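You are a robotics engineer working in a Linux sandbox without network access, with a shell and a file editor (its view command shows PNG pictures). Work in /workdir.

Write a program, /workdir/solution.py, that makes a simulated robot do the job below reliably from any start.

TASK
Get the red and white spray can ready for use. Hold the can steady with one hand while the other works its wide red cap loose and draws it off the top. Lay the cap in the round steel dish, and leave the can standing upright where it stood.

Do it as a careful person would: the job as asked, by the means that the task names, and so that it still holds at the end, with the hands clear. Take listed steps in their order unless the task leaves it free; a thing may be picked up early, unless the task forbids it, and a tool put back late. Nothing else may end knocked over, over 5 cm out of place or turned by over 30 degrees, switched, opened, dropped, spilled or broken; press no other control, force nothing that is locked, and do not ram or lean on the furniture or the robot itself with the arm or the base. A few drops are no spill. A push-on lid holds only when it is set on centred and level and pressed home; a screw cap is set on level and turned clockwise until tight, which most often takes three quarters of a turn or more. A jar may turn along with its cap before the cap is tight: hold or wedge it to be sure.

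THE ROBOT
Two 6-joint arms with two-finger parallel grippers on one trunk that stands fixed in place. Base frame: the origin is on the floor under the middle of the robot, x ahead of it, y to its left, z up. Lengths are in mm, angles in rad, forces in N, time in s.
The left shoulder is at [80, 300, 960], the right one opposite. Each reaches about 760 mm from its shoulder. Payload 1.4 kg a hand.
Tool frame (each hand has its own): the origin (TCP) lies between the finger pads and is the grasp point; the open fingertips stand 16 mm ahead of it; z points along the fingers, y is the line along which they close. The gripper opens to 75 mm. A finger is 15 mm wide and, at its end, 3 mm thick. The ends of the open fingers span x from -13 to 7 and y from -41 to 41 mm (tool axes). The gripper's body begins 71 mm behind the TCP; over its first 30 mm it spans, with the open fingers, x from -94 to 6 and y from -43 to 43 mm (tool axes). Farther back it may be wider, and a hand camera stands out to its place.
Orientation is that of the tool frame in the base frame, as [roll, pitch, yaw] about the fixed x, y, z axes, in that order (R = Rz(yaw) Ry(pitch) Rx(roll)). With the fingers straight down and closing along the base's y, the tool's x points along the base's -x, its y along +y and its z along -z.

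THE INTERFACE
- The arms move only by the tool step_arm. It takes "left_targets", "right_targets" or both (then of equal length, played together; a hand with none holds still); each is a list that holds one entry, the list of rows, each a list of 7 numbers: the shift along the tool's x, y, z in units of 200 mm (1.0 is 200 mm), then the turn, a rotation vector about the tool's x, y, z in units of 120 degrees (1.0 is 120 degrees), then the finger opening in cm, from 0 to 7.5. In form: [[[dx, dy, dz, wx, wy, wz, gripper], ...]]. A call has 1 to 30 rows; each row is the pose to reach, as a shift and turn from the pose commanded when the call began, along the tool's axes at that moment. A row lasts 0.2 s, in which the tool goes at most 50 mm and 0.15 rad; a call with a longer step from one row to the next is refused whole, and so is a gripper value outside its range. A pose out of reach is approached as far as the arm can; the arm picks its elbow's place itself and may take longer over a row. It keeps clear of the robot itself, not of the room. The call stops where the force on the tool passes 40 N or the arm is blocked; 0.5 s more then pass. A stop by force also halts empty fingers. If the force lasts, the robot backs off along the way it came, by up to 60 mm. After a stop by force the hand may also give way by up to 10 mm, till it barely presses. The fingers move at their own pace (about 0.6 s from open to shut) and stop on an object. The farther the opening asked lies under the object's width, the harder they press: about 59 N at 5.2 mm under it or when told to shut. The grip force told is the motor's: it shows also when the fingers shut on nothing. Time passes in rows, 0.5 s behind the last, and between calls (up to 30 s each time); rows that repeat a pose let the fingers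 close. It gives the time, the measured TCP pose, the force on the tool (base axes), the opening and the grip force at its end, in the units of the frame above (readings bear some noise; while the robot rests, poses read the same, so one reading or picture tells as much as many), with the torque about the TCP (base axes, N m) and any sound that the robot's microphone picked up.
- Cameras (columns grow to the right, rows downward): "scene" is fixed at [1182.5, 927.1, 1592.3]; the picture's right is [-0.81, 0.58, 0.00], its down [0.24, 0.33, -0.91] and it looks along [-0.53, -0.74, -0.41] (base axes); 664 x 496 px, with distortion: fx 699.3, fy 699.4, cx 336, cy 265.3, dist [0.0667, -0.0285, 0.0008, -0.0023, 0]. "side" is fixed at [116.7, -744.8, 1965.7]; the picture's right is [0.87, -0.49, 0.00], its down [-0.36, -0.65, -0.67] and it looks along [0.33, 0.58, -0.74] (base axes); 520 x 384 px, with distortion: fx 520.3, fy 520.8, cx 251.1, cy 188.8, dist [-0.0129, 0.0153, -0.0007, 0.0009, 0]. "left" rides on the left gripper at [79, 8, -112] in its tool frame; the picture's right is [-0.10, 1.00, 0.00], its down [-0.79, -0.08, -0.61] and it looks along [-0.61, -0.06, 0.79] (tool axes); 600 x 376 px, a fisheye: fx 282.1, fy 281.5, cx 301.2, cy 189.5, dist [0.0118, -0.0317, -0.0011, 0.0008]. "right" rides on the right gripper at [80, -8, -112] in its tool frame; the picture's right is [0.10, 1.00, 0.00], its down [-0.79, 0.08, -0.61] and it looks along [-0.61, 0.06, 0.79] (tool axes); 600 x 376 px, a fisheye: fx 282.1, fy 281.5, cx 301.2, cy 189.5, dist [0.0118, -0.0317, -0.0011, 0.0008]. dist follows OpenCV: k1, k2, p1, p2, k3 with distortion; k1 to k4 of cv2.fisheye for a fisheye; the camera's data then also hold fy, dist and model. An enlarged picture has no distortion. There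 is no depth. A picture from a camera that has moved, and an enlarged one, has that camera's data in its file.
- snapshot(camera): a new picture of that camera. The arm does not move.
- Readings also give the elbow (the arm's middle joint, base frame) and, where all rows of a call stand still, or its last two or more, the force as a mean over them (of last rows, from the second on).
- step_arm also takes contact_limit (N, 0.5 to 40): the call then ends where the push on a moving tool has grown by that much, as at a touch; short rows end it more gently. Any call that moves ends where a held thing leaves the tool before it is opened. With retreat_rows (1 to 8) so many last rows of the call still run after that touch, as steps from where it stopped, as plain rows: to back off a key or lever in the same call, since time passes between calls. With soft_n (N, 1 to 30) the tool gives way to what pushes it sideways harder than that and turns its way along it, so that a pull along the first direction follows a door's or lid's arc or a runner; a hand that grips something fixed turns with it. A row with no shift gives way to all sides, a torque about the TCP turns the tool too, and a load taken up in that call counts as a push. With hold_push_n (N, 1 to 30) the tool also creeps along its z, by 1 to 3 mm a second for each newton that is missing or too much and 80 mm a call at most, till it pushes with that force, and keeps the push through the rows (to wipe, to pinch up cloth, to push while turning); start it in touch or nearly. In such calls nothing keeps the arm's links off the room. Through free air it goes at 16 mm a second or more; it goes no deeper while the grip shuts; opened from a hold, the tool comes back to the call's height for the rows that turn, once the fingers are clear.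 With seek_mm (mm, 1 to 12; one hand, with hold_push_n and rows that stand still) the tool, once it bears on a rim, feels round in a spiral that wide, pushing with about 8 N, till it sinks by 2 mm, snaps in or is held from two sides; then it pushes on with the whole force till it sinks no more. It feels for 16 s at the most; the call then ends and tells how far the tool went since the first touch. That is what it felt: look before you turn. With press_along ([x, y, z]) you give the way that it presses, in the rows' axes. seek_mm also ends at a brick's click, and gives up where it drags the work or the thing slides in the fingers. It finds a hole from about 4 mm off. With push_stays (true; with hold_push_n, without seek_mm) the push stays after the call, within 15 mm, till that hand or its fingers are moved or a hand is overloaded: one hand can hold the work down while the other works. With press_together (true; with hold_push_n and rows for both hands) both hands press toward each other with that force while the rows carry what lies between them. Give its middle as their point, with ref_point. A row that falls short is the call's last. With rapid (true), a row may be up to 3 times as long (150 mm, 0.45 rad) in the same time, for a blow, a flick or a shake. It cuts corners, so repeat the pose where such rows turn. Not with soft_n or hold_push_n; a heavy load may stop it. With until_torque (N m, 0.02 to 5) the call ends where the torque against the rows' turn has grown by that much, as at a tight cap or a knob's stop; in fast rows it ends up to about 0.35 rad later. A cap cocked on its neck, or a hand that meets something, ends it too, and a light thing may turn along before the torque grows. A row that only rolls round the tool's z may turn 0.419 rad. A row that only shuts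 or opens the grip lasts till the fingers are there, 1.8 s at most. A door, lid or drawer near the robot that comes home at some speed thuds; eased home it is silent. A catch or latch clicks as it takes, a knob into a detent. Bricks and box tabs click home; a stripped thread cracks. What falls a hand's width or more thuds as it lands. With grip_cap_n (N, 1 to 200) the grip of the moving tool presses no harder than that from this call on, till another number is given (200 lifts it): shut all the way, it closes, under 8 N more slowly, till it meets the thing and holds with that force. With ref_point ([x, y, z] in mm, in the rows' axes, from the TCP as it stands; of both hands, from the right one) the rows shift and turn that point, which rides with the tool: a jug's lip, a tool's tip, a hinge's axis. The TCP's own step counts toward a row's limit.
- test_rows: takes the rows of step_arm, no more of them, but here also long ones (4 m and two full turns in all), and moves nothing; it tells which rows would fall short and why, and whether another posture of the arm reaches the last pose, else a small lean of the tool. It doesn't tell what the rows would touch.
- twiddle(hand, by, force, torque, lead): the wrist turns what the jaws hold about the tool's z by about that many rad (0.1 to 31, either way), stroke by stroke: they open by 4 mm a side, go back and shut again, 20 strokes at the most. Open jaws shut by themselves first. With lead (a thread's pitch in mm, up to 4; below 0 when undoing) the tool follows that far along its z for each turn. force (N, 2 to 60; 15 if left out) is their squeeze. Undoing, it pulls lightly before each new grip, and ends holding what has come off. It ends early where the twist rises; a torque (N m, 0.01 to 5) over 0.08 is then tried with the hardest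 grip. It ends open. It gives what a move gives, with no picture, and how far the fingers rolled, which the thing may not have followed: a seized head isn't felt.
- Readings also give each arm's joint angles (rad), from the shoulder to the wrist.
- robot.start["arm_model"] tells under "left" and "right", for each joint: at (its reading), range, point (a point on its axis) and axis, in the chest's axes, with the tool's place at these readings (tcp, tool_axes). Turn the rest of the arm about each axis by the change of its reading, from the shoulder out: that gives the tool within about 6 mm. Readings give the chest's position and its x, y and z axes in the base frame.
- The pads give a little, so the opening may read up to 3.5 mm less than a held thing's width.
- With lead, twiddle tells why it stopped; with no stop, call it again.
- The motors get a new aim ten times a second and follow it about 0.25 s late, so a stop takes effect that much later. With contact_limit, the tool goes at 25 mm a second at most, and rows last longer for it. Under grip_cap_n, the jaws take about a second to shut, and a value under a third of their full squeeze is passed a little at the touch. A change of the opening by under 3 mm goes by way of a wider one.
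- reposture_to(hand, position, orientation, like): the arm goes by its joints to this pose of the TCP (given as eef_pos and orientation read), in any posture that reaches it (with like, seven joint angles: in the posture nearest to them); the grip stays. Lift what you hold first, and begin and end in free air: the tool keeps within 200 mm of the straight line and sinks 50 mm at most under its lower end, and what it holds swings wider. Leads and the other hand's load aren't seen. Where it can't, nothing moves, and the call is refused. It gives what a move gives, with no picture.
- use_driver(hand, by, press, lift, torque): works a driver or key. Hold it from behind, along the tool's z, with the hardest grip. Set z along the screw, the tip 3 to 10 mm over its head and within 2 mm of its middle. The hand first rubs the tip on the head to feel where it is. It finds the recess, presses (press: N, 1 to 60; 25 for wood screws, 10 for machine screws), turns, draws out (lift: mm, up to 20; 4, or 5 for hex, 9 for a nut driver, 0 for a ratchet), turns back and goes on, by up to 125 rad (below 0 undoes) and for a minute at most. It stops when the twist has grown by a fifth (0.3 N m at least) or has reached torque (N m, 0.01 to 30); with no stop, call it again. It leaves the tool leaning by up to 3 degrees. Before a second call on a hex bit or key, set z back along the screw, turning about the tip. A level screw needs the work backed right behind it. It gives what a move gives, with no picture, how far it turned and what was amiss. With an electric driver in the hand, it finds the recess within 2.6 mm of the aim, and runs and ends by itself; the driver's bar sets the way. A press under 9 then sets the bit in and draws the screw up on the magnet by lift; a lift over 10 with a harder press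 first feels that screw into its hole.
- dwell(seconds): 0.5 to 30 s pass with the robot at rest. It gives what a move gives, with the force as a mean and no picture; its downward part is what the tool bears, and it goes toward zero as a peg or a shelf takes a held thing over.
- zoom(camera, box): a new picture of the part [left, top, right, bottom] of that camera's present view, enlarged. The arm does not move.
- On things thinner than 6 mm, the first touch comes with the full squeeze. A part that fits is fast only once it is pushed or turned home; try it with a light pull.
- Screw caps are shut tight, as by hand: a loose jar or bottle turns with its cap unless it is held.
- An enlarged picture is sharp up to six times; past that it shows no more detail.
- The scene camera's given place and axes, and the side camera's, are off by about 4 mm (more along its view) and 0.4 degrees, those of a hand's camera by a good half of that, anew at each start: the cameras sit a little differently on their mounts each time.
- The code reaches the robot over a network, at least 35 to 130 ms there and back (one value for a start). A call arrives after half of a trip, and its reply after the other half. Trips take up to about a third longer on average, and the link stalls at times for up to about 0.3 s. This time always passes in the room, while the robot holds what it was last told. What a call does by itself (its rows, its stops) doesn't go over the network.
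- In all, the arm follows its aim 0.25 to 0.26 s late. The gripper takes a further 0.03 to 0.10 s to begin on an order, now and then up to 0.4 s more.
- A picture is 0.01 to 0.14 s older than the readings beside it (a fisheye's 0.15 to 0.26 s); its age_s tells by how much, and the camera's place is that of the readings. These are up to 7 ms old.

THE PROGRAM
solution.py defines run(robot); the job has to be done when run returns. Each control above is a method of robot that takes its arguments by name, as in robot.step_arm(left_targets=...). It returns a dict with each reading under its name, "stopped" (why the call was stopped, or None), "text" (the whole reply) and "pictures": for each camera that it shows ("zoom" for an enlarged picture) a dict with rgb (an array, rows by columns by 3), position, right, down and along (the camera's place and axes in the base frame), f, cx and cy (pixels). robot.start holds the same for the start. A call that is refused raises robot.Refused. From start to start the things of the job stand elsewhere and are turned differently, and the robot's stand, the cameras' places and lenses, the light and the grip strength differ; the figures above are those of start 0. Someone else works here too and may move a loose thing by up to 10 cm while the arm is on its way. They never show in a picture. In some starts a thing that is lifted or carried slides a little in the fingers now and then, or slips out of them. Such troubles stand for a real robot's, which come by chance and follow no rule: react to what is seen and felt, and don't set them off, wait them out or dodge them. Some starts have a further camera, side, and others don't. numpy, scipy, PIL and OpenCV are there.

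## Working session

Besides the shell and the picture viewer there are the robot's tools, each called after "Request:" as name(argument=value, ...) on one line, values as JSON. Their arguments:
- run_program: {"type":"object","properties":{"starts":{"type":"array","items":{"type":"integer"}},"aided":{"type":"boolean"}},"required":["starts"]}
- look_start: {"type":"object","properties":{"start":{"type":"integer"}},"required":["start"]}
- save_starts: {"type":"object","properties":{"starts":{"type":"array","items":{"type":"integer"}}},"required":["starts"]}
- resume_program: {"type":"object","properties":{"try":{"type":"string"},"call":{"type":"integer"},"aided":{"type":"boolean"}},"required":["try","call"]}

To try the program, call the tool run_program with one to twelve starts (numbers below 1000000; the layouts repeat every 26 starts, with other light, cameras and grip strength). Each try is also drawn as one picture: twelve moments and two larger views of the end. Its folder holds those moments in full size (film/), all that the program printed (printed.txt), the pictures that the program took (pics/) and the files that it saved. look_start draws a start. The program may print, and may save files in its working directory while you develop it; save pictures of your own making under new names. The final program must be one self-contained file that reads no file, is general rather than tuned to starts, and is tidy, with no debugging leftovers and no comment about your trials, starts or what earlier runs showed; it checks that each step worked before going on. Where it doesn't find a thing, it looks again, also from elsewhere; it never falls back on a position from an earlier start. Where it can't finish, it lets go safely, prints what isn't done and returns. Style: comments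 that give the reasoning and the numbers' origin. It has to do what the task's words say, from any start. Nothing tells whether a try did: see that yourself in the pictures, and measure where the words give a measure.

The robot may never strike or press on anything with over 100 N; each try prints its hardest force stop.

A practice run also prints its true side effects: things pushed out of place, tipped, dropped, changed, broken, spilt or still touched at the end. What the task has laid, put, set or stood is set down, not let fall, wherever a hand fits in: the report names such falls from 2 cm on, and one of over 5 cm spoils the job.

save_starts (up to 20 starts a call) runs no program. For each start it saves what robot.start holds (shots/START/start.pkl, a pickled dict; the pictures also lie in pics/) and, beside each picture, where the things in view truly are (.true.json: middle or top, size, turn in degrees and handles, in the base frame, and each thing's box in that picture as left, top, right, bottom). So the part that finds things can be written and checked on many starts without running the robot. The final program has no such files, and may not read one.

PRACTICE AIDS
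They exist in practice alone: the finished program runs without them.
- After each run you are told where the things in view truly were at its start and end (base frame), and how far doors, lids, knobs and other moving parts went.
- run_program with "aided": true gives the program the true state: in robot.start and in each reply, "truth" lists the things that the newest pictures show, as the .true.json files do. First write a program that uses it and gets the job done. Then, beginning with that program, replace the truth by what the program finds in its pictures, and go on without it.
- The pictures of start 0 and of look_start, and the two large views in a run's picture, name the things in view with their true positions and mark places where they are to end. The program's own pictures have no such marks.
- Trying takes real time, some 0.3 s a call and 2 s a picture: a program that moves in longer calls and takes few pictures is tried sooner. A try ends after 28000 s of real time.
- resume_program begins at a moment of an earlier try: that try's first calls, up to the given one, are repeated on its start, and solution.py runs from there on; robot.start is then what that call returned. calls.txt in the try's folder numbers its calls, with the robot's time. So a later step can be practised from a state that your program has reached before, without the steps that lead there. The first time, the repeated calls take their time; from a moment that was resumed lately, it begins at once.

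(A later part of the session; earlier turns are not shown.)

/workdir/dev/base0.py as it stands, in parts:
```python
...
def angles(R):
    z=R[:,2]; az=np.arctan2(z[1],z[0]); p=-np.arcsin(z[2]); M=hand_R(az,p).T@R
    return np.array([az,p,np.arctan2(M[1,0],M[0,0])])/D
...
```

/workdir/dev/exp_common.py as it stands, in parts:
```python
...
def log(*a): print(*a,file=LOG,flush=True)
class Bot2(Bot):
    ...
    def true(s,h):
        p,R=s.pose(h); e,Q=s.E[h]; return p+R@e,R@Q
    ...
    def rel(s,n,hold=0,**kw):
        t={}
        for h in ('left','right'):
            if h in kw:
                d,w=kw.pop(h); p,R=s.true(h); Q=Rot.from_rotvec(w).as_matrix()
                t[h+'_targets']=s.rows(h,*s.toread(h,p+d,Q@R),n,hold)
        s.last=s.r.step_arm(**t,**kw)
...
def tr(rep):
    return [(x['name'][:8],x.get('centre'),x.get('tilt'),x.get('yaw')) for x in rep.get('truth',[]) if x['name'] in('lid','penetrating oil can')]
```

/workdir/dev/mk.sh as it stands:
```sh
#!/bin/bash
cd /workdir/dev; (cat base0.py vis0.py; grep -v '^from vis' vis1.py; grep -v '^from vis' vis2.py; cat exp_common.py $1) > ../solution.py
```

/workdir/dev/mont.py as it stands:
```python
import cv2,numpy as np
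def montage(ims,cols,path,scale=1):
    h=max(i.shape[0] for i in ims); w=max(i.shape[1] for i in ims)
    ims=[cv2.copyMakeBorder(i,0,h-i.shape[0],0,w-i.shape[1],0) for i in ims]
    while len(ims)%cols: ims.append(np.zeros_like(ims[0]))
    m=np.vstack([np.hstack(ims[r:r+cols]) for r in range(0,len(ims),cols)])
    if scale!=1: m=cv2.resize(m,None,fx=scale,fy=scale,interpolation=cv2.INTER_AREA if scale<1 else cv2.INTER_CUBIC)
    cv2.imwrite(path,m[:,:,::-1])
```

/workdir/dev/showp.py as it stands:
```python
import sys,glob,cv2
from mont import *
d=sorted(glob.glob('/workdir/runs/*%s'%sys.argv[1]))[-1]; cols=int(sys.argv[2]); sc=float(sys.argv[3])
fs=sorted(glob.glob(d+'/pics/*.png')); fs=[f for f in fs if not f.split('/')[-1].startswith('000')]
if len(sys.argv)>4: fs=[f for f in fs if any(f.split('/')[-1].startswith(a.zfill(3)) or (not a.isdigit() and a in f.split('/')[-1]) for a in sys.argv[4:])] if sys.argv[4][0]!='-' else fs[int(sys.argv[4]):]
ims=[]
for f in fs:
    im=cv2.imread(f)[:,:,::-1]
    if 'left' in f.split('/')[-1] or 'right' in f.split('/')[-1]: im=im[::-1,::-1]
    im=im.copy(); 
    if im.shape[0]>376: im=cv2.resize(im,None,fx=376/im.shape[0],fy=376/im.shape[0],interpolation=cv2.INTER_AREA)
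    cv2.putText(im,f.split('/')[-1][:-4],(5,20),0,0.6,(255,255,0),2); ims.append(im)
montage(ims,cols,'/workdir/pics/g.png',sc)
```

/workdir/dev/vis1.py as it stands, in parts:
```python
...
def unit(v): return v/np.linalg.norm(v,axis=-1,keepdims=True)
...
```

View /workdir/pics/g.png

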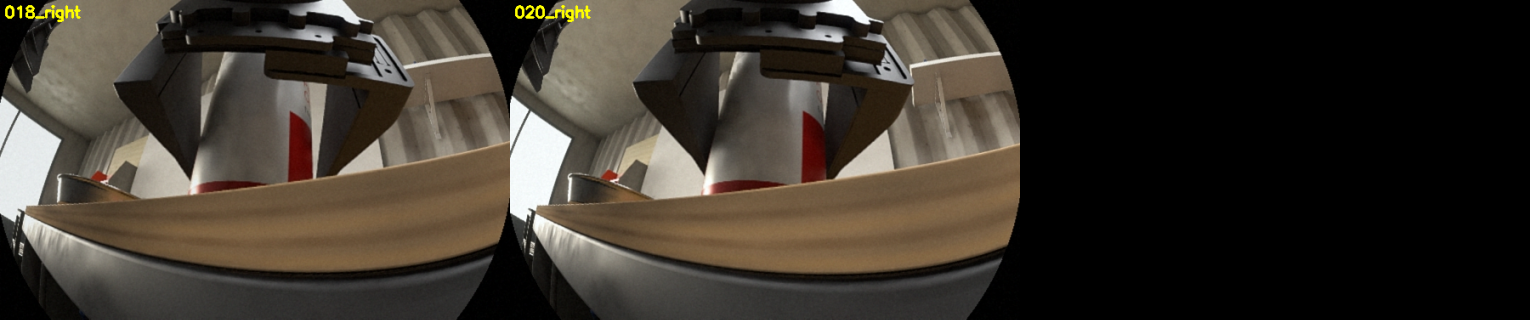

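```bash
cd /workdir/dev; python3 showp.py 006_start13 3 0.85 22 26 32 39 59 58
```

```text
(no output)
```

View /workdir/pics/g.png

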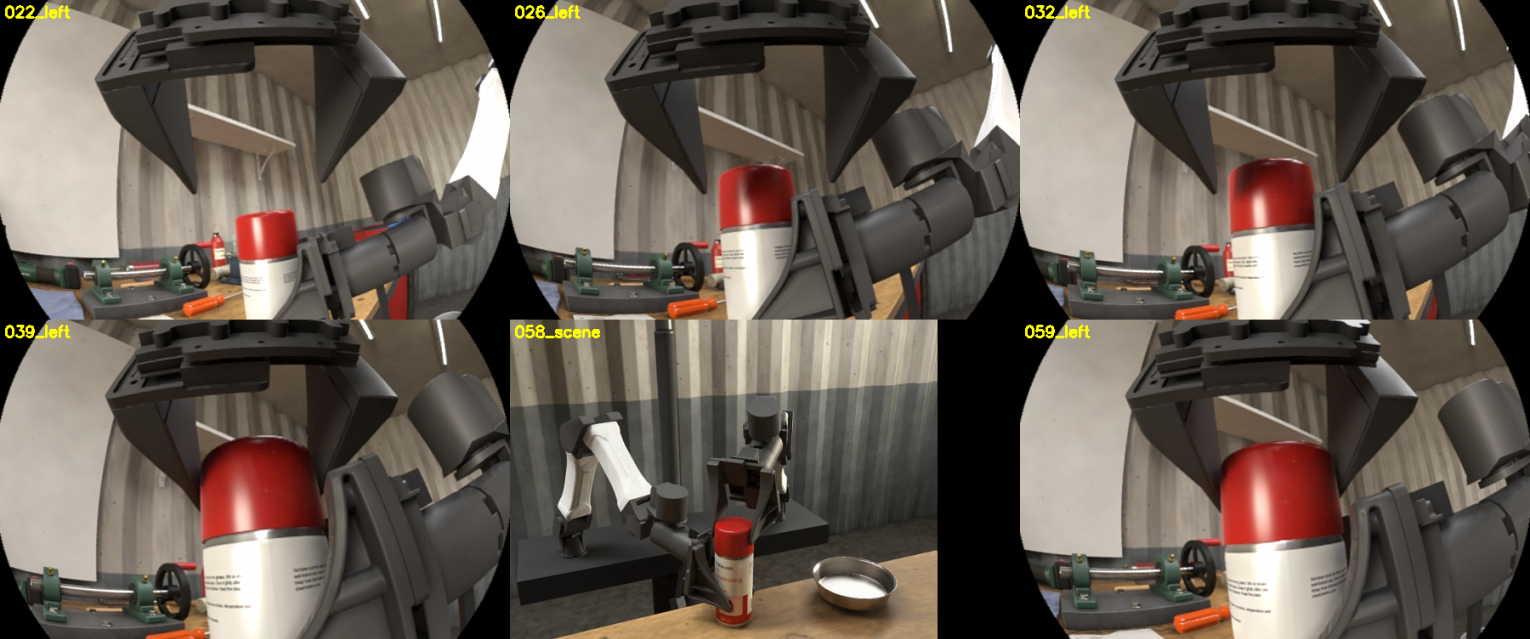

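```bash
cd /workdir/dev; cat >> exp_common.py <<'E'
def brief(b,tag,look=True):
    o='%-6s'%tag
    for h in ('left','right'):
        tp,tR=b.true(h); o+=' %s%s%s F%s T%s w%.1f'%(h[0],np.round(tp).astype(int),np.round(angles(tR),1),np.round(b.last[h+'_ft_force']).astype(int),np.round(b.last[h+'_torque'],1),b.last[h+'_width'])
    o+=' %s %s'%(b.last['stopped'] or '',[l for l in b.last['text'].split('\n') if 'sound' in l or 'short' in l] or '')
    if look: o+=' '+' '.join('%s t%s y%s'%(np.array(x[1]).astype(int),x[2],x[3]) for x in tr(b.r.snapshot(camera='scene')))
    log(' '.join(o.split()))
def resumed(robot,E):
    b=Bot2(robot); b.E=E; b.grip={'left':0,'right':0}; b.last=robot.dwell(seconds=0.5); return b
E
python3 - <<'E'
import pickle
E=pickle.load(open('/workdir/runs/006_start13/E.pkl','rb'))
open('/workdir/dev/E13.py','w').write('E13={'+','.join("%r:(np.array(%s),np.array(%s))"%(h,E[h][0].tolist(),E[h][1].tolist()) for h in E)+'}\n')
E
cat > e2.py <<'E'
def run(robot):
    b=resumed(robot,E13); brief(b,'start')
    for a in (10,10,10,-30,-15,15):
        b.rel(3,1,left=([0,0,0],[0,0,a*D])); brief(b,'tw%d'%a)
    z=b.true('left')[1][:,2].copy(); z[2]=0; z=unit(z)
    for a in (6,6,6,-18,-9,-9,18):
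        b.rel(3,1,left=([0,0,0],z*a*D)); brief(b,'ro%d'%a)
E
./mk.sh "E13.py e2.py"
```

```text
(no output)
```

Request:
resume_program(try="006_start13", call=34, aided=true)

```text
start 13: the program crashed; ended at 41 s after 9 calls; force stops 0; side effects: spray lubricant is still touched; spray lubricant/cap is still touched; picture: runs/007_start13/film.png
truly, at the start (base frame, mm): penetrating oil can middle [588.0, -67.0, 1021.0], turned 42.0 degrees; parts dish top [613.0, 168.0, 954.0], turned 5.0 degrees; steel parts dish middle [613.0, 168.0, 961.0], turned 5.0 degrees; lid middle [588.0, -67.0, 1093.0], turned 42.0 degrees
truly, at the end (base frame, mm): penetrating oil can middle [589.0, -71.0, 1021.0], turned 43.0 degrees; parts dish top [613.0, 168.0, 954.0], turned 5.0 degrees; lid middle [588.0, -72.0, 1094.0], turned 70.0 degrees; steel parts dish middle [613.0, 168.0, 961.0], turned 5.0 degrees; broad plastic scraper middle [826.0, -2.0, 942.0], turned -87.0 degrees; orange flat screwdriver middle [830.0, -202.0, 953.0], turned -86.0 degrees; shaft handwheel middle [950.0, -153.0, 1019.0], turned to -0.0 degrees (shut 0.0, open 360.0); black combination spanner middle [826.0, -434.0, 942.0], turned -84.0 degrees; hex cover bolt middle [896.0, -382.0, 1037.0], turned to 0.0 degrees (shut 0.0, open 180.0)
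truly, parts that move: shaft handwheel turns from 0 (shut) to 360 (open) degrees: -0 at the start, -0 to -0 on the way, -0 at the end; hex cover bolt turns from 0 (shut) to 180 (open) degrees: 0 at the start, 0 to 0 on the way, 0 at the end
Traceback (most recent call last):
  File "solution.py", line 255, in run
    b.rel(3,1,left=([0,0,0],[0,0,a*D])); brief(b,'tw%d'%a)
    ~~~~~^^^^^^^^^^^^^^^^^^^^^^^^^^^^^^
  File "solution.py", line 225, in rel
    s.last=s.r.step_arm(**t,**kw)
           ~~~~~~~~~~~~^^^^^^^^^^
Refused: row 1 steps farther than a row can; nothing moved
```

```bash
cd /workdir/runs; d=$(ls -d */ | tail -1); cat $d/log.txt
```

```text
start l[ 592 -66 1101][-49.6 14.9 0.5] F[-2 3 0] T[ 0. 0. -0.] w64.8 r[591 -68 979][29.6 10.4 0.1] F[-4 -2 0] T[0.1 0.1 0. ] w64.8 [ 591 -70 1021] t0 y41.0 [ 590 -71 1093] t0 y41.0
tw10 l[ 591 -67 1102][-40.8 15. 0.8] F[ 9 -4 6] T[ 0.2 0.4 -0.4] w64.8 r[591 -68 979][30.1 10.2 0.3] F[-2 -2 0] T[ 0.1 -0. 0.2] w64.8 [ 590 -71 1021] t1 y42.0 [ 590 -72 1093] t1 y50.0
tw10 l[ 590 -67 1101][-30.8 15.1 0.9] F[-2 3 0] T[-0.1 -0.1 -0.3] w64.8 r[591 -67 980][30.4 10.1 0.2] F[-2 -3 1] T[0. 0.1 0.2] w64.8 [ 589 -71 1021] t1 y43.0 [ 588 -72 1094] t1 y59.0
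tw10 l[ 590 -67 1100][-20.2 15.3 0.2] F[-5 4 -1] T[ 0. -0. -0.1] w64.8 r[591 -67 980][30.1 10.1 -0. ] F[-2 -2 1] T[-0. 0. 0.1] w64.8 [ 589 -71 1021] t1 y43.0 [ 588 -72 1093] t1 y70.0
```

```bash
cd /workdir/dev; ls -la; cat kin.py base0.py exp_common.py mk.sh
```

```text
total 80
drwxr-xr-x 2 agent agent 4096 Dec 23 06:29 .
drwxr-xr-x 7 agent agent 4096 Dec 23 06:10 ..
-rw-r--r-- 1 agent agent  585 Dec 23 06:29 E13.py
-rw-r--r-- 1 agent agent 1842 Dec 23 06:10 base0.py
-rw-r--r-- 1 agent agent  794 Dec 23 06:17 col.py
-rw-r--r-- 1 agent agent 1142 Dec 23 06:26 e1.py
-rw-r--r-- 1 agent agent  307 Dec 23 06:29 e2.py
-rw-r--r-- 1 agent agent 3166 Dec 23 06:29 exp_common.py
-rw-r--r-- 1 agent agent  821 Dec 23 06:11 grid.py
-rw-r--r-- 1 agent agent 1631 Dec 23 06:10 kin.py
-rwxr-xr-x 1 agent agent  149 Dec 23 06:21 mk.sh
-rw-r--r-- 1 agent agent  489 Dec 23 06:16 mont.py
-rw-r--r-- 1 agent agent  566 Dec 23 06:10 r1.py
-rw-r--r-- 1 agent agent  843 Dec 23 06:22 showp.py
-rw-r--r-- 1 agent agent 1513 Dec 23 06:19 t1.py
-rw-r--r-- 1 agent agent  808 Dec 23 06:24 t2.py
-rw-r--r-- 1 agent agent 1357 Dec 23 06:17 vis0.py
-rw-r--r-- 1 agent agent 4654 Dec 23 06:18 vis1.py
-rw-r--r-- 1 agent agent 3263 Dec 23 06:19 vis2.py
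import numpy as np, pickle, json
from scipy.spatial.transform import Rotation as Rot
from scipy.optimize import least_squares
class Arm:
    def __init__(s, start, side):
        m=start['arm_model'][side]; s.side=side
        s.at=np.array(m['at']); s.rng=np.array(m['range']); s.pt=np.array(m['point']); s.ax=np.array(m['axis'])
        s.tcp=np.array(m['tcp']); s.R0=np.array(m['tool_axes']).T
        s.chest=np.array(start['chest position'])
        s.idx=[0,1,3,4,5,6]
    def fk(s,q):
        R=np.eye(3); t=np.zeros(3)
        for i in s.idx:
            a=s.ax[i]/np.linalg.norm(s.ax[i])
            Ri=Rot.from_rotvec(a*(q[i]-s.at[i])).as_matrix()
            t=t+R@(s.pt[i]-Ri@s.pt[i]); R=R@Ri
        return R@s.tcp+t+s.chest, R@s.R0
    def ik(s,p,R,q0=None):
        q=np.array(s.at if q0 is None else q0,float)
        def f(x):
            q[s.idx]=x; pp,RR=s.fk(q)
            return np.r_[pp-p, 300*Rot.from_matrix(RR@R.T).as_rotvec()]
        r=least_squares(f,np.clip(q[s.idx],s.rng[s.idx,0]+1e-3,s.rng[s.idx,1]-1e-3),bounds=(s.rng[s.idx,0],s.rng[s.idx,1]))
        q[s.idx]=r.x
        return q.copy(), np.linalg.norm(r.fun)
def hand_R(az,pitch,roll=0):
    z=np.array([np.cos(az)*np.cos(pitch),np.sin(az)*np.cos(pitch),-np.sin(pitch)])
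    y=np.array([-np.sin(az),np.cos(az),0]); x=np.cross(y,z)
    return np.c_[x,y,z]@Rot.from_rotvec([0,0,roll]).as_matrix()
def truth(i):
    d={}
    for c in ('scene','side'):
        for x in json.load(open(f'/workdir/shots/{i}/pics/000_{c}.true.json'))['things']: d[x['name']]=x
    return d
def start(i): return pickle.load(open(f'/workdir/shots/{i}/start.pkl','rb'))
import numpy as np, cv2, pickle
from scipy.spatial.transform import Rotation as Rot
def hand_R(az,pitch,roll=0):
    z=np.array([np.cos(az)*np.cos(pitch),np.sin(az)*np.cos(pitch),-np.sin(pitch)])
    y=np.array([-np.sin(az),np.cos(az),0]); x=np.cross(y,z)
    return np.c_[x,y,z]@Rot.from_rotvec([0,0,roll]).as_matrix()
D=np.pi/180
def angles(R):
    z=R[:,2]; az=np.arctan2(z[1],z[0]); p=-np.arcsin(z[2]); M=hand_R(az,p).T@R
    return np.array([az,p,np.arctan2(M[1,0],M[0,0])])/D
class Bot:
    def __init__(s,robot):
        s.r=robot; s.last=robot.start; s.grip={'left':7.5,'right':7.5}; s.n=0
    def pose(s,h):
        return np.array(s.last[h+'_eef_pos'],float), Rot.from_euler('xyz',s.last[h+'_orientation']).as_matrix()
    def show(s,tag,hands=('left','right')):
        for h in hands:
            p,R=s.pose(h)
            print('%-10s t=%.1f %s p'%(tag,s.last['time'],h[0]),np.round(p,1),'ang',np.round(angles(R),1),'F',s.last[h+'_ft_force'],'T',s.last[h+'_torque'],'w',s.last[h+'_width'],s.last[h+'_grasp_force'],'q',s.last[h+'_joint angles'],s.last['stopped'])
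    def rows(s,h,p,R,n,hold=0):
        p0,R0=s.pose(h)
        d=R0.T@(np.array(p)-p0); w=Rot.from_matrix(R0.T@R).as_rotvec()
        rows=[list(d*k/n/200)+list(w*k/n/(120*D))+[s.grip[h]] for k in range(1,n+1)]
        return [rows+[rows[-1]]*hold]
    def move(s,targets,step=30,hold=1,**kw):
        n=1
        for h,(p,R) in targets.items():
            p0,R0=s.pose(h)
            n=max(n,int(np.ceil(np.linalg.norm(np.array(p)-p0)/step)),int(np.ceil(Rot.from_matrix(R0.T@R).magnitude()/(0.004*step))))
        s.last=s.r.step_arm(**{h+'_targets':s.rows(h,p,R,n,hold) for h,(p,R) in targets.items()},**kw)
        return s.last
    def keep(s,name,rep=None):
        rep=rep or s.last
        pickle.dump({k:v for k,v in rep.items()},open('%s.pkl'%name,'wb'))
LOG=open('log.txt','w')
def log(*a): print(*a,file=LOG,flush=True)
class Bot2(Bot):
    def __init__(s,robot):
        super().__init__(robot); s.E={h:(np.zeros(3),np.eye(3)) for h in ('left','right')}; s.k=0
    def show(s,tag,hands=('left','right')):
        for h in hands:
            p,R=s.pose(h); tp,tR=s.true(h)
            log('%-8s t=%.1f %s p'%(tag,s.last['time'],h[0]),np.round(tp,1),np.round(angles(tR),1),'F',s.last[h+'_ft_force'],'T',s.last[h+'_torque'],'w',s.last[h+'_width'],s.last[h+'_grasp_force'],s.last['stopped'] or '', [l for l in s.last['text'].split('\n') if 'sound' in l or 'short' in l] or '')
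    def true(s,h):
        p,R=s.pose(h); e,Q=s.E[h]; return p+R@e,R@Q
    def toread(s,h,p,R):
        e,Q=s.E[h]; Rr=R@Q.T; return p-Rr@e,Rr
    def go(s,h,p,R,tol=None,**kw):
        s.move({h:s.toread(h,np.array(p,float),R)},**kw)
        for _ in range(3 if tol else 0):
            if np.linalg.norm(s.true(h)[0]-p)<tol or s.last['stopped']: break
            s.move({h:s.toread(h,np.array(p,float),R)},**kw)
    def rel(s,n,hold=0,**kw):
        t={}
        for h in ('left','right'):
            if h in kw:
                d,w=kw.pop(h); p,R=s.true(h); Q=Rot.from_rotvec(w).as_matrix()
                t[h+'_targets']=s.rows(h,*s.toread(h,p+d,Q@R),n,hold)
        s.last=s.r.step_arm(**t,**kw)
    def setgrip(s,h,w,**kw):
        s.grip[h]=w; s.last=s.r.step_arm(**{h+'_targets':[[[0]*6+[w]]*3]},**kw)
    def shot(s,h):
        r=s.r.snapshot(camera=h); r.update({k:v for k,v in s.last.items() if k.startswith(h)}); s.k+=1; r['hand']=h; s.keep('s%02d_%s'%(s.k,h),r); return r['pictures'][h]
    def look(s,h,foot):
        pic=s.shot(h); cam=maps(Camera(pic)); p,R=s.pose(h); tp,tR=s.true(h)
        guess=p+R@tR.T@(foot-tp)
        to=guess+[0,0,150]-cam.pos; to[2]=0; to=unit(to); G=guess+grid([0,0,0],(0,40,40),4)@np.array([to,np.cross(UP,to),UP]); sc=search_can(cam,G)
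        f=fit_can2(cam,G[sc.argmax()],np.array([15,15,15.]),0.08)
        Q=Rot.align_vectors([UP],[f['axis']])[0].as_matrix()
        tp=foot+Q@(p-f['foot']); s.E[h]=(R.T@(tp-p),R.T@Q@R)
        log('look',h,'q %.2f'%f['q'],'e',np.round(s.E[h][0],1),'rot',np.round(Rot.from_matrix(s.E[h][1]).as_rotvec()/D,1))
def around(can,az,off,z,p):
    return (np.array([can[0]-off*np.cos(az*D),can[1]-off*np.sin(az*D),z]),hand_R(az*D,p*D))
def tr(rep):
    return [(x['name'][:8],x.get('centre'),x.get('tilt'),x.get('yaw')) for x in rep.get('truth',[]) if x['name'] in('lid','penetrating oil can')]
def brief(b,tag,look=True):
    o='%-6s'%tag
    for h in ('left','right'):
        tp,tR=b.true(h); o+=' %s%s%s F%s T%s w%.1f'%(h[0],np.round(tp).astype(int),np.round(angles(tR),1),np.round(b.last[h+'_ft_force']).astype(int),np.round(b.last[h+'_torque'],1),b.last[h+'_width'])
    o+=' %s %s'%(b.last['stopped'] or '',[l for l in b.last['text'].split('\n') if 'sound' in l or 'short' in l] or '')
    if look: o+=' '+' '.join('%s t%s y%s'%(np.array(x[1]).astype(int),x[2],x[3]) for x in tr(b.r.snapshot(camera='scene')))
    log(' '.join(o.split()))
def resumed(robot,E):
    b=Bot2(robot); b.E=E; b.grip={'left':0,'right':0}; b.last=robot.dwell(seconds=0.5); return b
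#!/bin/bash
cd /workdir/dev; (cat base0.py vis0.py; grep -v '^from vis' vis1.py; grep -v '^from vis' vis2.py; cat exp_common.py $1) > ../solution.py
```

```bash
cd /workdir/dev; cat vis0.py vis1.py vis2.py e1.py e2.py E13.py showp.py
```

```text
import numpy as np, cv2
class Camera:
    def __init__(s,pic):
        s.rgb=np.asarray(pic['rgb'],np.float32); s.pos=np.array(pic['position'],float)
        u,_,vt=np.linalg.svd(np.array([pic['right'],pic['down'],pic['along']],float)); s.axes=u@vt
        s.f=np.array([pic['f'],pic.get('fy',pic['f'])]); s.c=np.array([pic['cx'],pic['cy']])
        s.dist=pic.get('dist'); s.fisheye=pic.get('model')=='fisheye'
    def project(s,X):
        v=(X-s.pos)@s.axes.T; x,y,z=v[...,0],v[...,1],v[...,2]
        r=np.maximum(np.hypot(x,y),1e-9); th=np.arctan2(r,z)
        if s.fisheye:
            k=s.dist; t2=th*th; g=th*(1+t2*(k[0]+t2*(k[1]+t2*(k[2]+t2*k[3]))))/r
            a,b=x*g,y*g; ok=th<1.05
        else:
            ok=th<0.85; z=np.where(ok,z,1e9); a,b=x/z,y/z
            if s.dist is not None:
                k1,k2,p1,p2,k3=s.dist; r2=a*a+b*b; g=1+r2*(k1+r2*(k2+r2*k3))
                a,b=a*g+2*p1*a*b+p2*(r2+2*a*a),b*g+p1*(r2+2*b*b)+2*p2*a*b
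        uv=np.stack([a,b],-1)*s.f+s.c-0.5
        h,w=s.rgb.shape[:2]
        return uv, ok&(uv[...,0]>=0)&(uv[...,0]<=w-1)&(uv[...,1]>=0)&(uv[...,1]<=h-1)
    def sample(s,img,X):
        uv,ok=s.project(X); m=uv.reshape(-1,uv.shape[-2],2).astype(np.float32)
        out=cv2.remap(img,m,None,cv2.INTER_LINEAR,borderMode=cv2.BORDER_REPLICATE)
        return out.reshape(uv.shape[:-1]+img.shape[2:]),ok
from vis0 import *
from scipy.spatial.transform import Rotation as Rot
UP=np.array([0,0,1.])
def unit(v): return v/np.linalg.norm(v,axis=-1,keepdims=True)
def maps(cam):
    r,g,b=np.moveaxis(cv2.GaussianBlur(cam.rgb,(0,0),0.7),-1,0)
    cam.red_excess=np.minimum(r-g,r-2*g+b)
    cam.red=np.clip((cam.red_excess/(r+15)-0.2)/0.3,0,1)
    mx=np.maximum(np.maximum(r,g),b); mn=np.minimum(np.minimum(r,g),b)
    cam.pale=np.clip((0.45-(mx-mn)/(mx+1))/0.15,0,1)*np.clip((mx-50)/40,0,1)
    cam.smooth=np.dstack([r,g,b])
    return cam
def search_can(cam,feet):
    """feet: N x 3 candidates"""
    to=cam.pos-feet; to[:,2]=0; f=unit(to); s=np.cross(UP,f)
    def ring(deg,zs,r=33):
        a=np.radians(deg)
        P=np.array([[r*np.cos(t),r*np.sin(t),z] for t in a for z in zs])
        return feet[:,None]+P[None,:,0:1]*f[:,None]+P[None,:,1:2]*s[:,None]+P[None,:,2:3]*UP
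    def mean(img,X,miss):
        v,ok=cam.sample(img,X); return np.where(ok,v,miss).mean(1)
    cap=mean(cam.red,ring([-55,-25,0,25,55],[135,152,169]),0)
    body=mean(cam.pale,ring([-50,-20,20,50],[122,108,90]),0.3)
    out=mean(cam.red,ring([-90,90],[135,152,169],41),0)
    top=mean(cam.red,np.concatenate([ring([-30,0,30],[184]),ring([150,180,210],[184])],1),0)
    return cap*body*(1-0.6*out)*(1-0.3*top)
# profile: (radius, height, normal r, normal z, red?)
def outline(cam,foot,axis,M):
    d=cam.pos-foot; zc=d@axis; f=d-zc*axis; rho=np.linalg.norm(f); f/=rho; s=np.cross(axis,f)
    X=[];N=[];K=[]
    def side(r,z,kind):
        c=r/rho
        for sg in (-1,1):
            n=c*f+sg*np.sqrt(1-c*c)*s; X.append(foot+r*n+z*axis); N.append(n); K.append(kind)
    def arc(r,z,degs,sign,kind):
        for a in np.radians(degs):
            n=np.cos(a)*f+np.sin(a)*s; p=foot+r*n+z*axis
            m=unit(np.cross(p-cam.pos,np.cross(axis,n))); m*=np.sign(m@axis)*sign
            X.append(p);N.append(m);K.append(kind)
    for z in np.linspace(134,168,9): side(M['r0']+(M['r1']-M['r0'])*(z-130)/46,z,0)
    arc(M['r0'],M['z0'],np.linspace(-60,60,11),-1,1)
    if zc>176: arc(M['rt'],M['z1'],np.linspace(120,240,9),1,2)
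    else: arc(M['rt'],M['z1'],np.linspace(-60,60,9),1,2)
    for z in np.linspace(18,120,18): side(M['rb'],z,3)
    for z in (6,9,12): side(M['rb'],z,4)
    arc(M['rb'],M['zb'],np.linspace(-60,60,9),-1,5)
    return np.array(X),np.array(N),np.array(K)
MODEL=dict(r0=32.8,r1=31.8,z0=130,rt=30.5,z1=175,rb=32.5,zb=3.5)
def edges(cam,X,N,K,reach):
    px=np.linalg.norm(X-cam.pos,axis=1).mean()/cam.f[0]
    dt=px/2; n=int(np.ceil(reach/dt))+2; t=np.arange(-n,n+1)*dt
    P=X[:,None]+N[:,None]*t[None,:,None]
    col,ok=cam.sample(cam.smooth,P); red,_=cam.sample(cam.red_excess,P)
    g_col=np.linalg.norm(col[:,4:]-col[:,:-4],axis=-1)
    g_red=red[:,:-4]-red[:,4:]
    g=np.where((K==3)[:,None],g_col,g_red); t=t[2:-2]
    w=g*np.exp(-0.5*(t/reach)**2)
    i=np.clip(w.argmax(1),1,len(t)-2); j=np.arange(len(X))
    a,b,c=g[j,i-1],g[j,i],g[j,i+1]
    off=t[i]+dt*np.clip(0.5*(a-c)/np.minimum(a-2*b+c,-1e-6),-1,1)
    good=ok[:,n-4:n+5].all(1)&(b>8)&(b>=a)&(b>=c)
    return off,good,px
def fit_can(cam,foot,sig_pos,sig_tilt,M=MODEL,reaches=(9,7,5,4,3,2,2)):
    foot0=foot=np.array(foot,float); tilt=np.zeros(2)
    for reach in reaches:
        axis=unit(np.r_[tilt,1]); X,N,K=outline(cam,foot,axis,M)
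        px=np.linalg.norm(X-cam.pos,axis=1).mean()/cam.f[0]
        off,good,px=edges(cam,X,N,K,max(reach,2*px))
        h=(X-foot)@axis
        J=np.c_[N,N[:,:2]*h[:,None]-N[:,2:3]*(X-foot)[:,:2]]
        A0=np.diag(1/np.r_[sig_pos,sig_tilt,sig_tilt]**2); x0=np.r_[foot0-foot,-tilt]
        x=np.zeros(5); sig=max(0.6*px,0.4)
        for sc in (max(reach/2,sig),max(reach/4,sig),sig,sig):
            w=good*np.where(K==3,0.5,1)/(1+((off-J@x)/sc)**2)**2/sig**2
            A=J.T@(J*w[:,None])+A0; x=np.linalg.solve(A,J.T@(w*off)+A0@x0)
        foot=foot+x[:3]; tilt=tilt+x[3:]
    res=off-J@x; inl=good&(abs(res)<2*sig)
    return dict(foot=foot,axis=unit(np.r_[tilt,1]),X=X+N*(J@x)[:,None],N=N,K=K,res=res,inl=inl,good=good,cov=np.linalg.inv(A))
def draw(cam,fit,k=2,flip=False):
    im=cv2.resize(cam.rgb.astype(np.uint8),None,fx=k,fy=k,interpolation=cv2.INTER_CUBIC)
    uv,ok=cam.project(fit['X'])
    for (u,v),i in zip((uv+0.5)*k-0.5,fit['inl']): cv2.circle(im,(int(round(u)),int(round(v))),1,(0,255,0) if i else (0,0,255),-1)
    lo=np.maximum(((uv.min(0)-12)*k).astype(int),0); hi=((uv.max(0)+12)*k).astype(int)
    im=im[lo[1]:hi[1],lo[0]:hi[0]]
    return im[::-1,::-1].copy() if flip else im
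def grid(c,half,step):
    return np.stack(np.meshgrid(*[c[i]+np.arange(-half[i],half[i]+1e-6,step) for i in range(3)],indexing='ij'),-1).reshape(-1,3)
from vis1 import *
from scipy.ndimage import gaussian_filter1d, maximum_filter1d
def profiles(cam,X,N,K,reach):
    px=np.linalg.norm(X-cam.pos,axis=1).mean()/cam.f[0]
    dt=max(px/2,0.25); n=int(np.ceil(reach/dt))+2; t=np.arange(-n,n+1)*dt
    P=X[:,None]+N[:,None]*t[None,:,None]
    col,ok=cam.sample(cam.smooth,P); red,_=cam.sample(cam.red_excess,P)
    beyond,_=cam.sample(cam.red,P+N[:,None]*(3*px+1))
    level=col.max(-1)+30
    g_col=np.linalg.norm(col[:,4:]-col[:,:-4],axis=-1)/level[:,2:-2]/0.25
    g_red=np.maximum(red[:,:-4]-red[:,4:],0)/level[:,2:-2]/0.15*(1-0.8*beyond[:,2:-2])
    g=np.where((K==3)[:,None],g_col,g_red)*ok[:,2:-2]
    within,_=cam.sample(cam.red,P-N[:,None]*(2*px+2))
    region=((within-1.5*beyond)*ok*(K!=3)[:,None])[:,2:-2]
    return t[2:-2],g,ok[:,2:-2],px,region
def best_shift(t,g,region,wt,J,x0,sig,px,rng):
    dt=t[1]-t[0]; rows=np.arange(len(g))
    peak=np.tanh(g)*(g>=maximum_filter1d(g,5,axis=1))
    def table(blur):
        d=(t[:,None]-t[None,:])/blur
        from scipy.ndimage import grey_dilation
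        k=int(np.ceil(2*blur/dt)); out=np.zeros_like(peak)
        for s in range(-k,k+1): out=np.maximum(out,np.roll(peak,s,1)*np.exp(-0.5*(s*dt/blur)**2))
        return (out+0.7*region)*wt[:,None]
    def score(T,x):
        i=np.clip(np.rint((x@J.T-t[0])/dt).astype(int),0,len(t)-1)
        return T[rows,i].sum(1)-0.5*(((x-x0)/sig)**2).sum(1)
    # sample in a metric in which one unit moves the outline by about 1 mm
    C=np.linalg.inv(J.T@J/len(J)+np.diag((3/sig)**2)); L=np.linalg.cholesky(C)
    span=t[-1]/5
    x=rng.normal(size=(6000,J.shape[1]))@L.T*span; x[0]=0
    for blur in np.geomspace(max(span*0.8,px),max(0.7*px,0.4),6):
        s=score(table(blur),x); keep=x[np.argsort(-s)[:60]]
        x=np.concatenate([keep,np.repeat(keep,40,0)+rng.normal(size=(2400,J.shape[1]))@L.T*blur*0.5])
    return keep[0]
def fit_can2(cam,foot,sig_pos,sig_tilt,M=MODEL,reaches=(30,16,8,4,3)):
    rng=np.random.default_rng(0)
    foot0=foot=np.array(foot,float); tilt=np.zeros(2); sig=np.r_[sig_pos,sig_tilt,sig_tilt]
    for reach in reaches:
        axis=unit(np.r_[tilt,1]); X,N,K=outline(cam,foot,axis,M)
        t,g,ok,px,region=profiles(cam,X,N,K,reach)
        J=np.c_[N,N[:,:2]*((X-foot)@axis)[:,None]-N[:,2:3]*(X-foot)[:,:2]]
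        x0=np.r_[foot0-foot,-tilt]; wt=np.array([.8,1.5,1.2,.4,.8,2])[K]
        x=best_shift(t,g,region,wt,J,x0,sig,px,rng)
        if reach==reaches[-1]:
            s=max(0.6*px,0.4)
            for _ in range(3):
                near=g*np.exp(-0.5*((t[None]-(J@x)[:,None])/(3*s))**2)*(g>=maximum_filter1d(g,3,axis=1))
                i=np.clip(near.argmax(1),1,len(t)-2); j=np.arange(len(X)); a,b,c=g[j,i-1],g[j,i],g[j,i+1]
                off=t[i]+(t[1]-t[0])*np.clip(0.5*(a-c)/np.minimum(a-2*b+c,-1e-6),-1,1)
                good=b>0.25
                w=good*wt*np.tanh(b)/(1+((off-J@x)/(1.5*s))**2)**2/s**2
                A=J.T@(J*w[:,None])+np.diag(sig**-2.); x=np.linalg.solve(A,J.T@(w*off)+x0/sig**2)
        foot=foot+x[:3]; tilt=tilt+x[3:]
    res=off-J@x; inl=good&(abs(res)<2*s); seen=ok[:,len(t)//2]
    return dict(foot=foot,axis=unit(np.r_[tilt,1]),X=X+N*(J@x)[:,None],N=N,K=K,res=res,inl=inl,good=good,cov=np.linalg.inv(A),q=inl.sum()/max(seen.sum(),1))
def run(robot):
    b=Bot2(robot)
    T={x['name']:x for x in robot.start['truth']}
    can=np.array(T['lid']['centre'])-[0,0,153]
    x=b.pose('left')[0][0]
    b.move({'left':([x-20,300,1060],hand_R(0,60*D)),'right':([x-20,-300,1060],hand_R(0,60*D))})
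    b.move({'left':([x+20,300,1130],hand_R(0,20*D)),'right':([x+20,-330,1100],hand_R(0,20*D))})
    for h,az,z,p,end in (('right',30,1030,10,-4),('left',-50,1098,15,-2)):
        b.go(h,*around(can,az,130,z+40,p+4)); b.show('far',[h]); b.look(h,can); b.show('far',[h])
        for off in (70,45):
            b.go(h,*around(can,az,off,z,p),tol=3); b.show('o%d'%off,[h]); b.look(h,can); b.show('o%d'%off,[h])
        if h=='right': z=982
        b.go(h,*around(can,az,38,z,p),tol=2); b.show('o38',[h])
        b.go(h,*around(can,az,end,z,p),step=12); b.show('in',[h]); b.shot(h)
        b.setgrip(h,0); b.show('shut'); b.shot(h)
    log(tr(robot.snapshot(camera='scene')))
    pickle.dump(b.E,open('E.pkl','wb'))
    for i in range(12):
        b.rel(2,1,left=([0,0,5],[0,0,0])); b.show('pull'); 
        if i%2: log(tr(robot.snapshot(camera='scene')))
    b.shot('left'); b.shot('right')
def run(robot):
    b=resumed(robot,E13); brief(b,'start')
    for a in (10,10,10,-30,-15,15):
        b.rel(3,1,left=([0,0,0],[0,0,a*D])); brief(b,'tw%d'%a)
    z=b.true('left')[1][:,2].copy(); z[2]=0; z=unit(z)
    for a in (6,6,6,-18,-9,-9,18):
        b.rel(3,1,left=([0,0,0],z*a*D)); brief(b,'ro%d'%a)
E13={'left':(np.array([7.867302686645202, 7.072725003409653, 4.863167864796776]),np.array([[0.9995749414969173, -0.0162077433987477, 0.024233146418827622], [0.016107993973132697, 0.9998609866298156, 0.0043058037361080985], [-0.02429956504955385, -0.003913626141152802, 0.9996970614485324]])),'right':(np.array([5.792109260968558, -0.6027688602029028, -0.8013959550904262]),np.array([[0.9995277670559229, 0.021731359496159203, 0.02172535151957719], [-0.021644385294101745, 0.9997567819871687, -0.004230538488274928], [-0.02181200287550332, 0.003758308809690003, 0.9997550258165494]]))}
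import sys,glob,cv2
from mont import *
d=sorted(glob.glob('/workdir/runs/*%s'%sys.argv[1]))[-1]; cols=int(sys.argv[2]); sc=float(sys.argv[3])
fs=sorted(glob.glob(d+'/pics/*.png')); fs=[f for f in fs if not f.split('/')[-1].startswith('000')]
if len(sys.argv)>4: fs=[f for f in fs if any(f.split('/')[-1].startswith(a.zfill(3)) or (not a.isdigit() and a in f.split('/')[-1]) for a in sys.argv[4:])] if sys.argv[4][0]!='-' else fs[int(sys.argv[4]):]
ims=[]
for f in fs:
    im=cv2.imread(f)[:,:,::-1]
    if 'left' in f.split('/')[-1] or 'right' in f.split('/')[-1]: im=im[::-1,::-1]
    im=im.copy(); 
    if im.shape[0]>376: im=cv2.resize(im,None,fx=376/im.shape[0],fy=376/im.shape[0],interpolation=cv2.INTER_AREA)
    cv2.putText(im,f.split('/')[-1][:-4],(5,20),0,0.6,(255,255,0),2); ims.append(im)
montage(ims,cols,'/workdir/pics/g.png',sc)
```

```bash
cd /workdir/dev; cat > e2.py <<'EOF'
def run(robot):
    b=resumed(robot,E13); brief(b,'start')
    z=b.true('left')[1][:,2].copy(); z[2]=0; z=unit(z)
    for a in (6,6,6,-18,-9,-9,18):
        b.rel(4,1,left=([0,0,0],z*a*D)); brief(b,'ro%d'%a)
    print(open('log.txt').read())
EOF
./mk.sh "E13.py e2.py"; cat /workdir/runs/006_start13/calls.txt | tail -40
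```

```text
15 17.1 s snapshot
16 18.6 s step_arm
17 18.7 s snapshot
18 21.6 s step_arm
19 21.7 s snapshot
20 23.3 s step_arm
21 24.4 s step_arm
22 24.5 s snapshot
23 25.7 s step_arm
24 26.8 s step_arm
25 27.8 s step_arm
26 28.8 s step_arm
27 29.0 s snapshot
28 30.2 s step_arm
29 31.4 s step_arm
30 33.1 s step_arm
31 33.2 s snapshot
32 34.6 s step_arm
33 34.8 s snapshot
34 34.9 s snapshot
35 36.1 s step_arm
36 37.4 s step_arm
37 37.5 s snapshot
38 38.7 s step_arm
39 40.0 s step_arm
40 40.1 s snapshot
41 41.4 s step_arm
42 42.6 s step_arm
43 42.8 s snapshot
44 44.0 s step_arm
45 45.3 s step_arm
46 45.4 s snapshot
47 46.7 s step_arm
48 47.9 s step_arm
49 48.1 s snapshot
50 49.3 s step_arm
51 50.6 s step_arm
52 50.7 s snapshot
53 50.8 s snapshot
54 51.0 s snapshot
```

Request:
resume_program(try="006_start13", call=34, aided=true)

```text
start 13: the program ran to its end; ended at 49 s after 16 calls; force stops 0; side effects: spray lubricant is still touched; spray lubricant/cap is still touched; picture: runs/008_start13/film.png
truly, at the start (base frame, mm): penetrating oil can middle [588.0, -67.0, 1021.0], turned 42.0 degrees; parts dish top [613.0, 168.0, 954.0], turned 5.0 degrees; steel parts dish middle [613.0, 168.0, 961.0], turned 5.0 degrees; lid middle [588.0, -67.0, 1093.0], turned 42.0 degrees
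truly, at the end (base frame, mm): penetrating oil can middle [597.0, -68.0, 1025.0], turned 41.0 degrees; parts dish top [613.0, 168.0, 954.0], turned 5.0 degrees; lid middle [600.0, -68.0, 1101.0], turned 42.0 degrees; steel parts dish middle [613.0, 168.0, 961.0], turned 5.0 degrees; broad plastic scraper middle [826.0, -2.0, 942.0], turned -87.0 degrees; orange flat screwdriver middle [830.0, -202.0, 953.0], turned -86.0 degrees; shaft handwheel middle [950.0, -153.0, 1019.0], turned to -0.0 degrees (shut 0.0, open 360.0); hex cover bolt middle [896.0, -382.0, 1037.0], turned to 0.0 degrees (shut 0.0, open 180.0); black combination spanner middle [826.0, -434.0, 942.0], turned -84.0 degrees
truly, parts that move: shaft handwheel turns from 0 (shut) to 360 (open) degrees: -0 at the start, -0 to -0 on the way, -0 at the end; hex cover bolt turns from 0 (shut) to 180 (open) degrees: 0 at the start, 0 to 0 on the way, 0 at the end
start l[ 592 -66 1101][-49.6 14.9 0.5] F[-2 3 0] T[ 0. 0. -0.] w64.8 r[591 -68 979][29.6 10.4 0.1] F[-4 -2 0] T[0.1 0.1 0. ] w64.8 [ 591 -70 1021] t0 y41.0 [ 590 -71 1093] t0 y41.0
ro6 l[ 590 -69 1102][-48.9 14.6 2.9] F[ 5 -1 5] T[-0.3 0.7 -0.1] w64.8 r[592 -68 980][29.3 10. 0.4] F[-2 -2 0] T[ 0.3 -0.1 0.1] w64.8 [ 590 -72 1022] t2 y41.0 [ 588 -74 1094] t2 y41.0
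ro6 l[ 585 -74 1104][-48.3 13.9 7. ] F[1 0 2] T[-0.5 0.7 -0.1] w64.8 r[593 -69 983][28.6 9.5 0.7] F[-3 -2 0] T[ 0.5 -0.5 -0.1] w64.8 [ 589 -75 1024] t6 y40.0 [ 583 -79 1095] t6 y40.0
ro6 l[ 585 -73 1104][-47.4 13.2 8.7] F[2 1 1] T[-1.1 1.4 -0.2] w65.1 r[593 -67 983][29.1 9.2 0.9] F[-3 -2 -2] T[ 1.2 -1.4 0.1] w64.8 [ 589 -73 1024] t7 y41.0 [ 582 -78 1096] t7 y41.0
ro-18 l[ 592 -67 1101][-48.9 14.8 2.6] F[-7 4 -5] T[ 0.1 -0.4 -0. ] w65.1 r[593 -68 980][29.2 9.8 0.1] F[-2 -2 0] T[0. 0.2 0. ] w64.8 [ 591 -72 1021] t1 y41.0 [ 590 -73 1094] t1 y41.0
ro-9 l[ 598 -61 1102][-49.7 14.6 -3.3] F[-6 4 -3] T[ 0.6 -0.5 -0. ] w65.1 r[593 -68 981][29.5 9.7 -1.1] F[-2 -2 0] T[-0.2 0.2 0.1] w64.8 [ 594 -69 1023] t4 y42.0 [ 597 -65 1095] t4 y42.0
ro-9 l[ 605 -53 1103][-50.2 14.1 -10.5] F[-3 4 -1] T[ 0.9 -0.6 -0.2] w64.8 r[593 -67 983][30. 9.2 -2.2] F[-2 -2 0] T[-0.4 0.1 0.2] w64.4 [ 597 -65 1025] t10 y42.0 [ 606 -57 1096] t10 y43.0
ro18 l[ 601 -64 1110][-48. 12.2 1.2] F[ 7 -2 4] T[0. 0.1 0. ] w64.8 r[594 -67 983][29.3 9.3 -0.5] F[-2 -2 0] T[ 0.1 -0.2 0. ] w64.4 [ 597 -68 1025] t10 y41.0 [ 600 -68 1101] t2 y42.0
```

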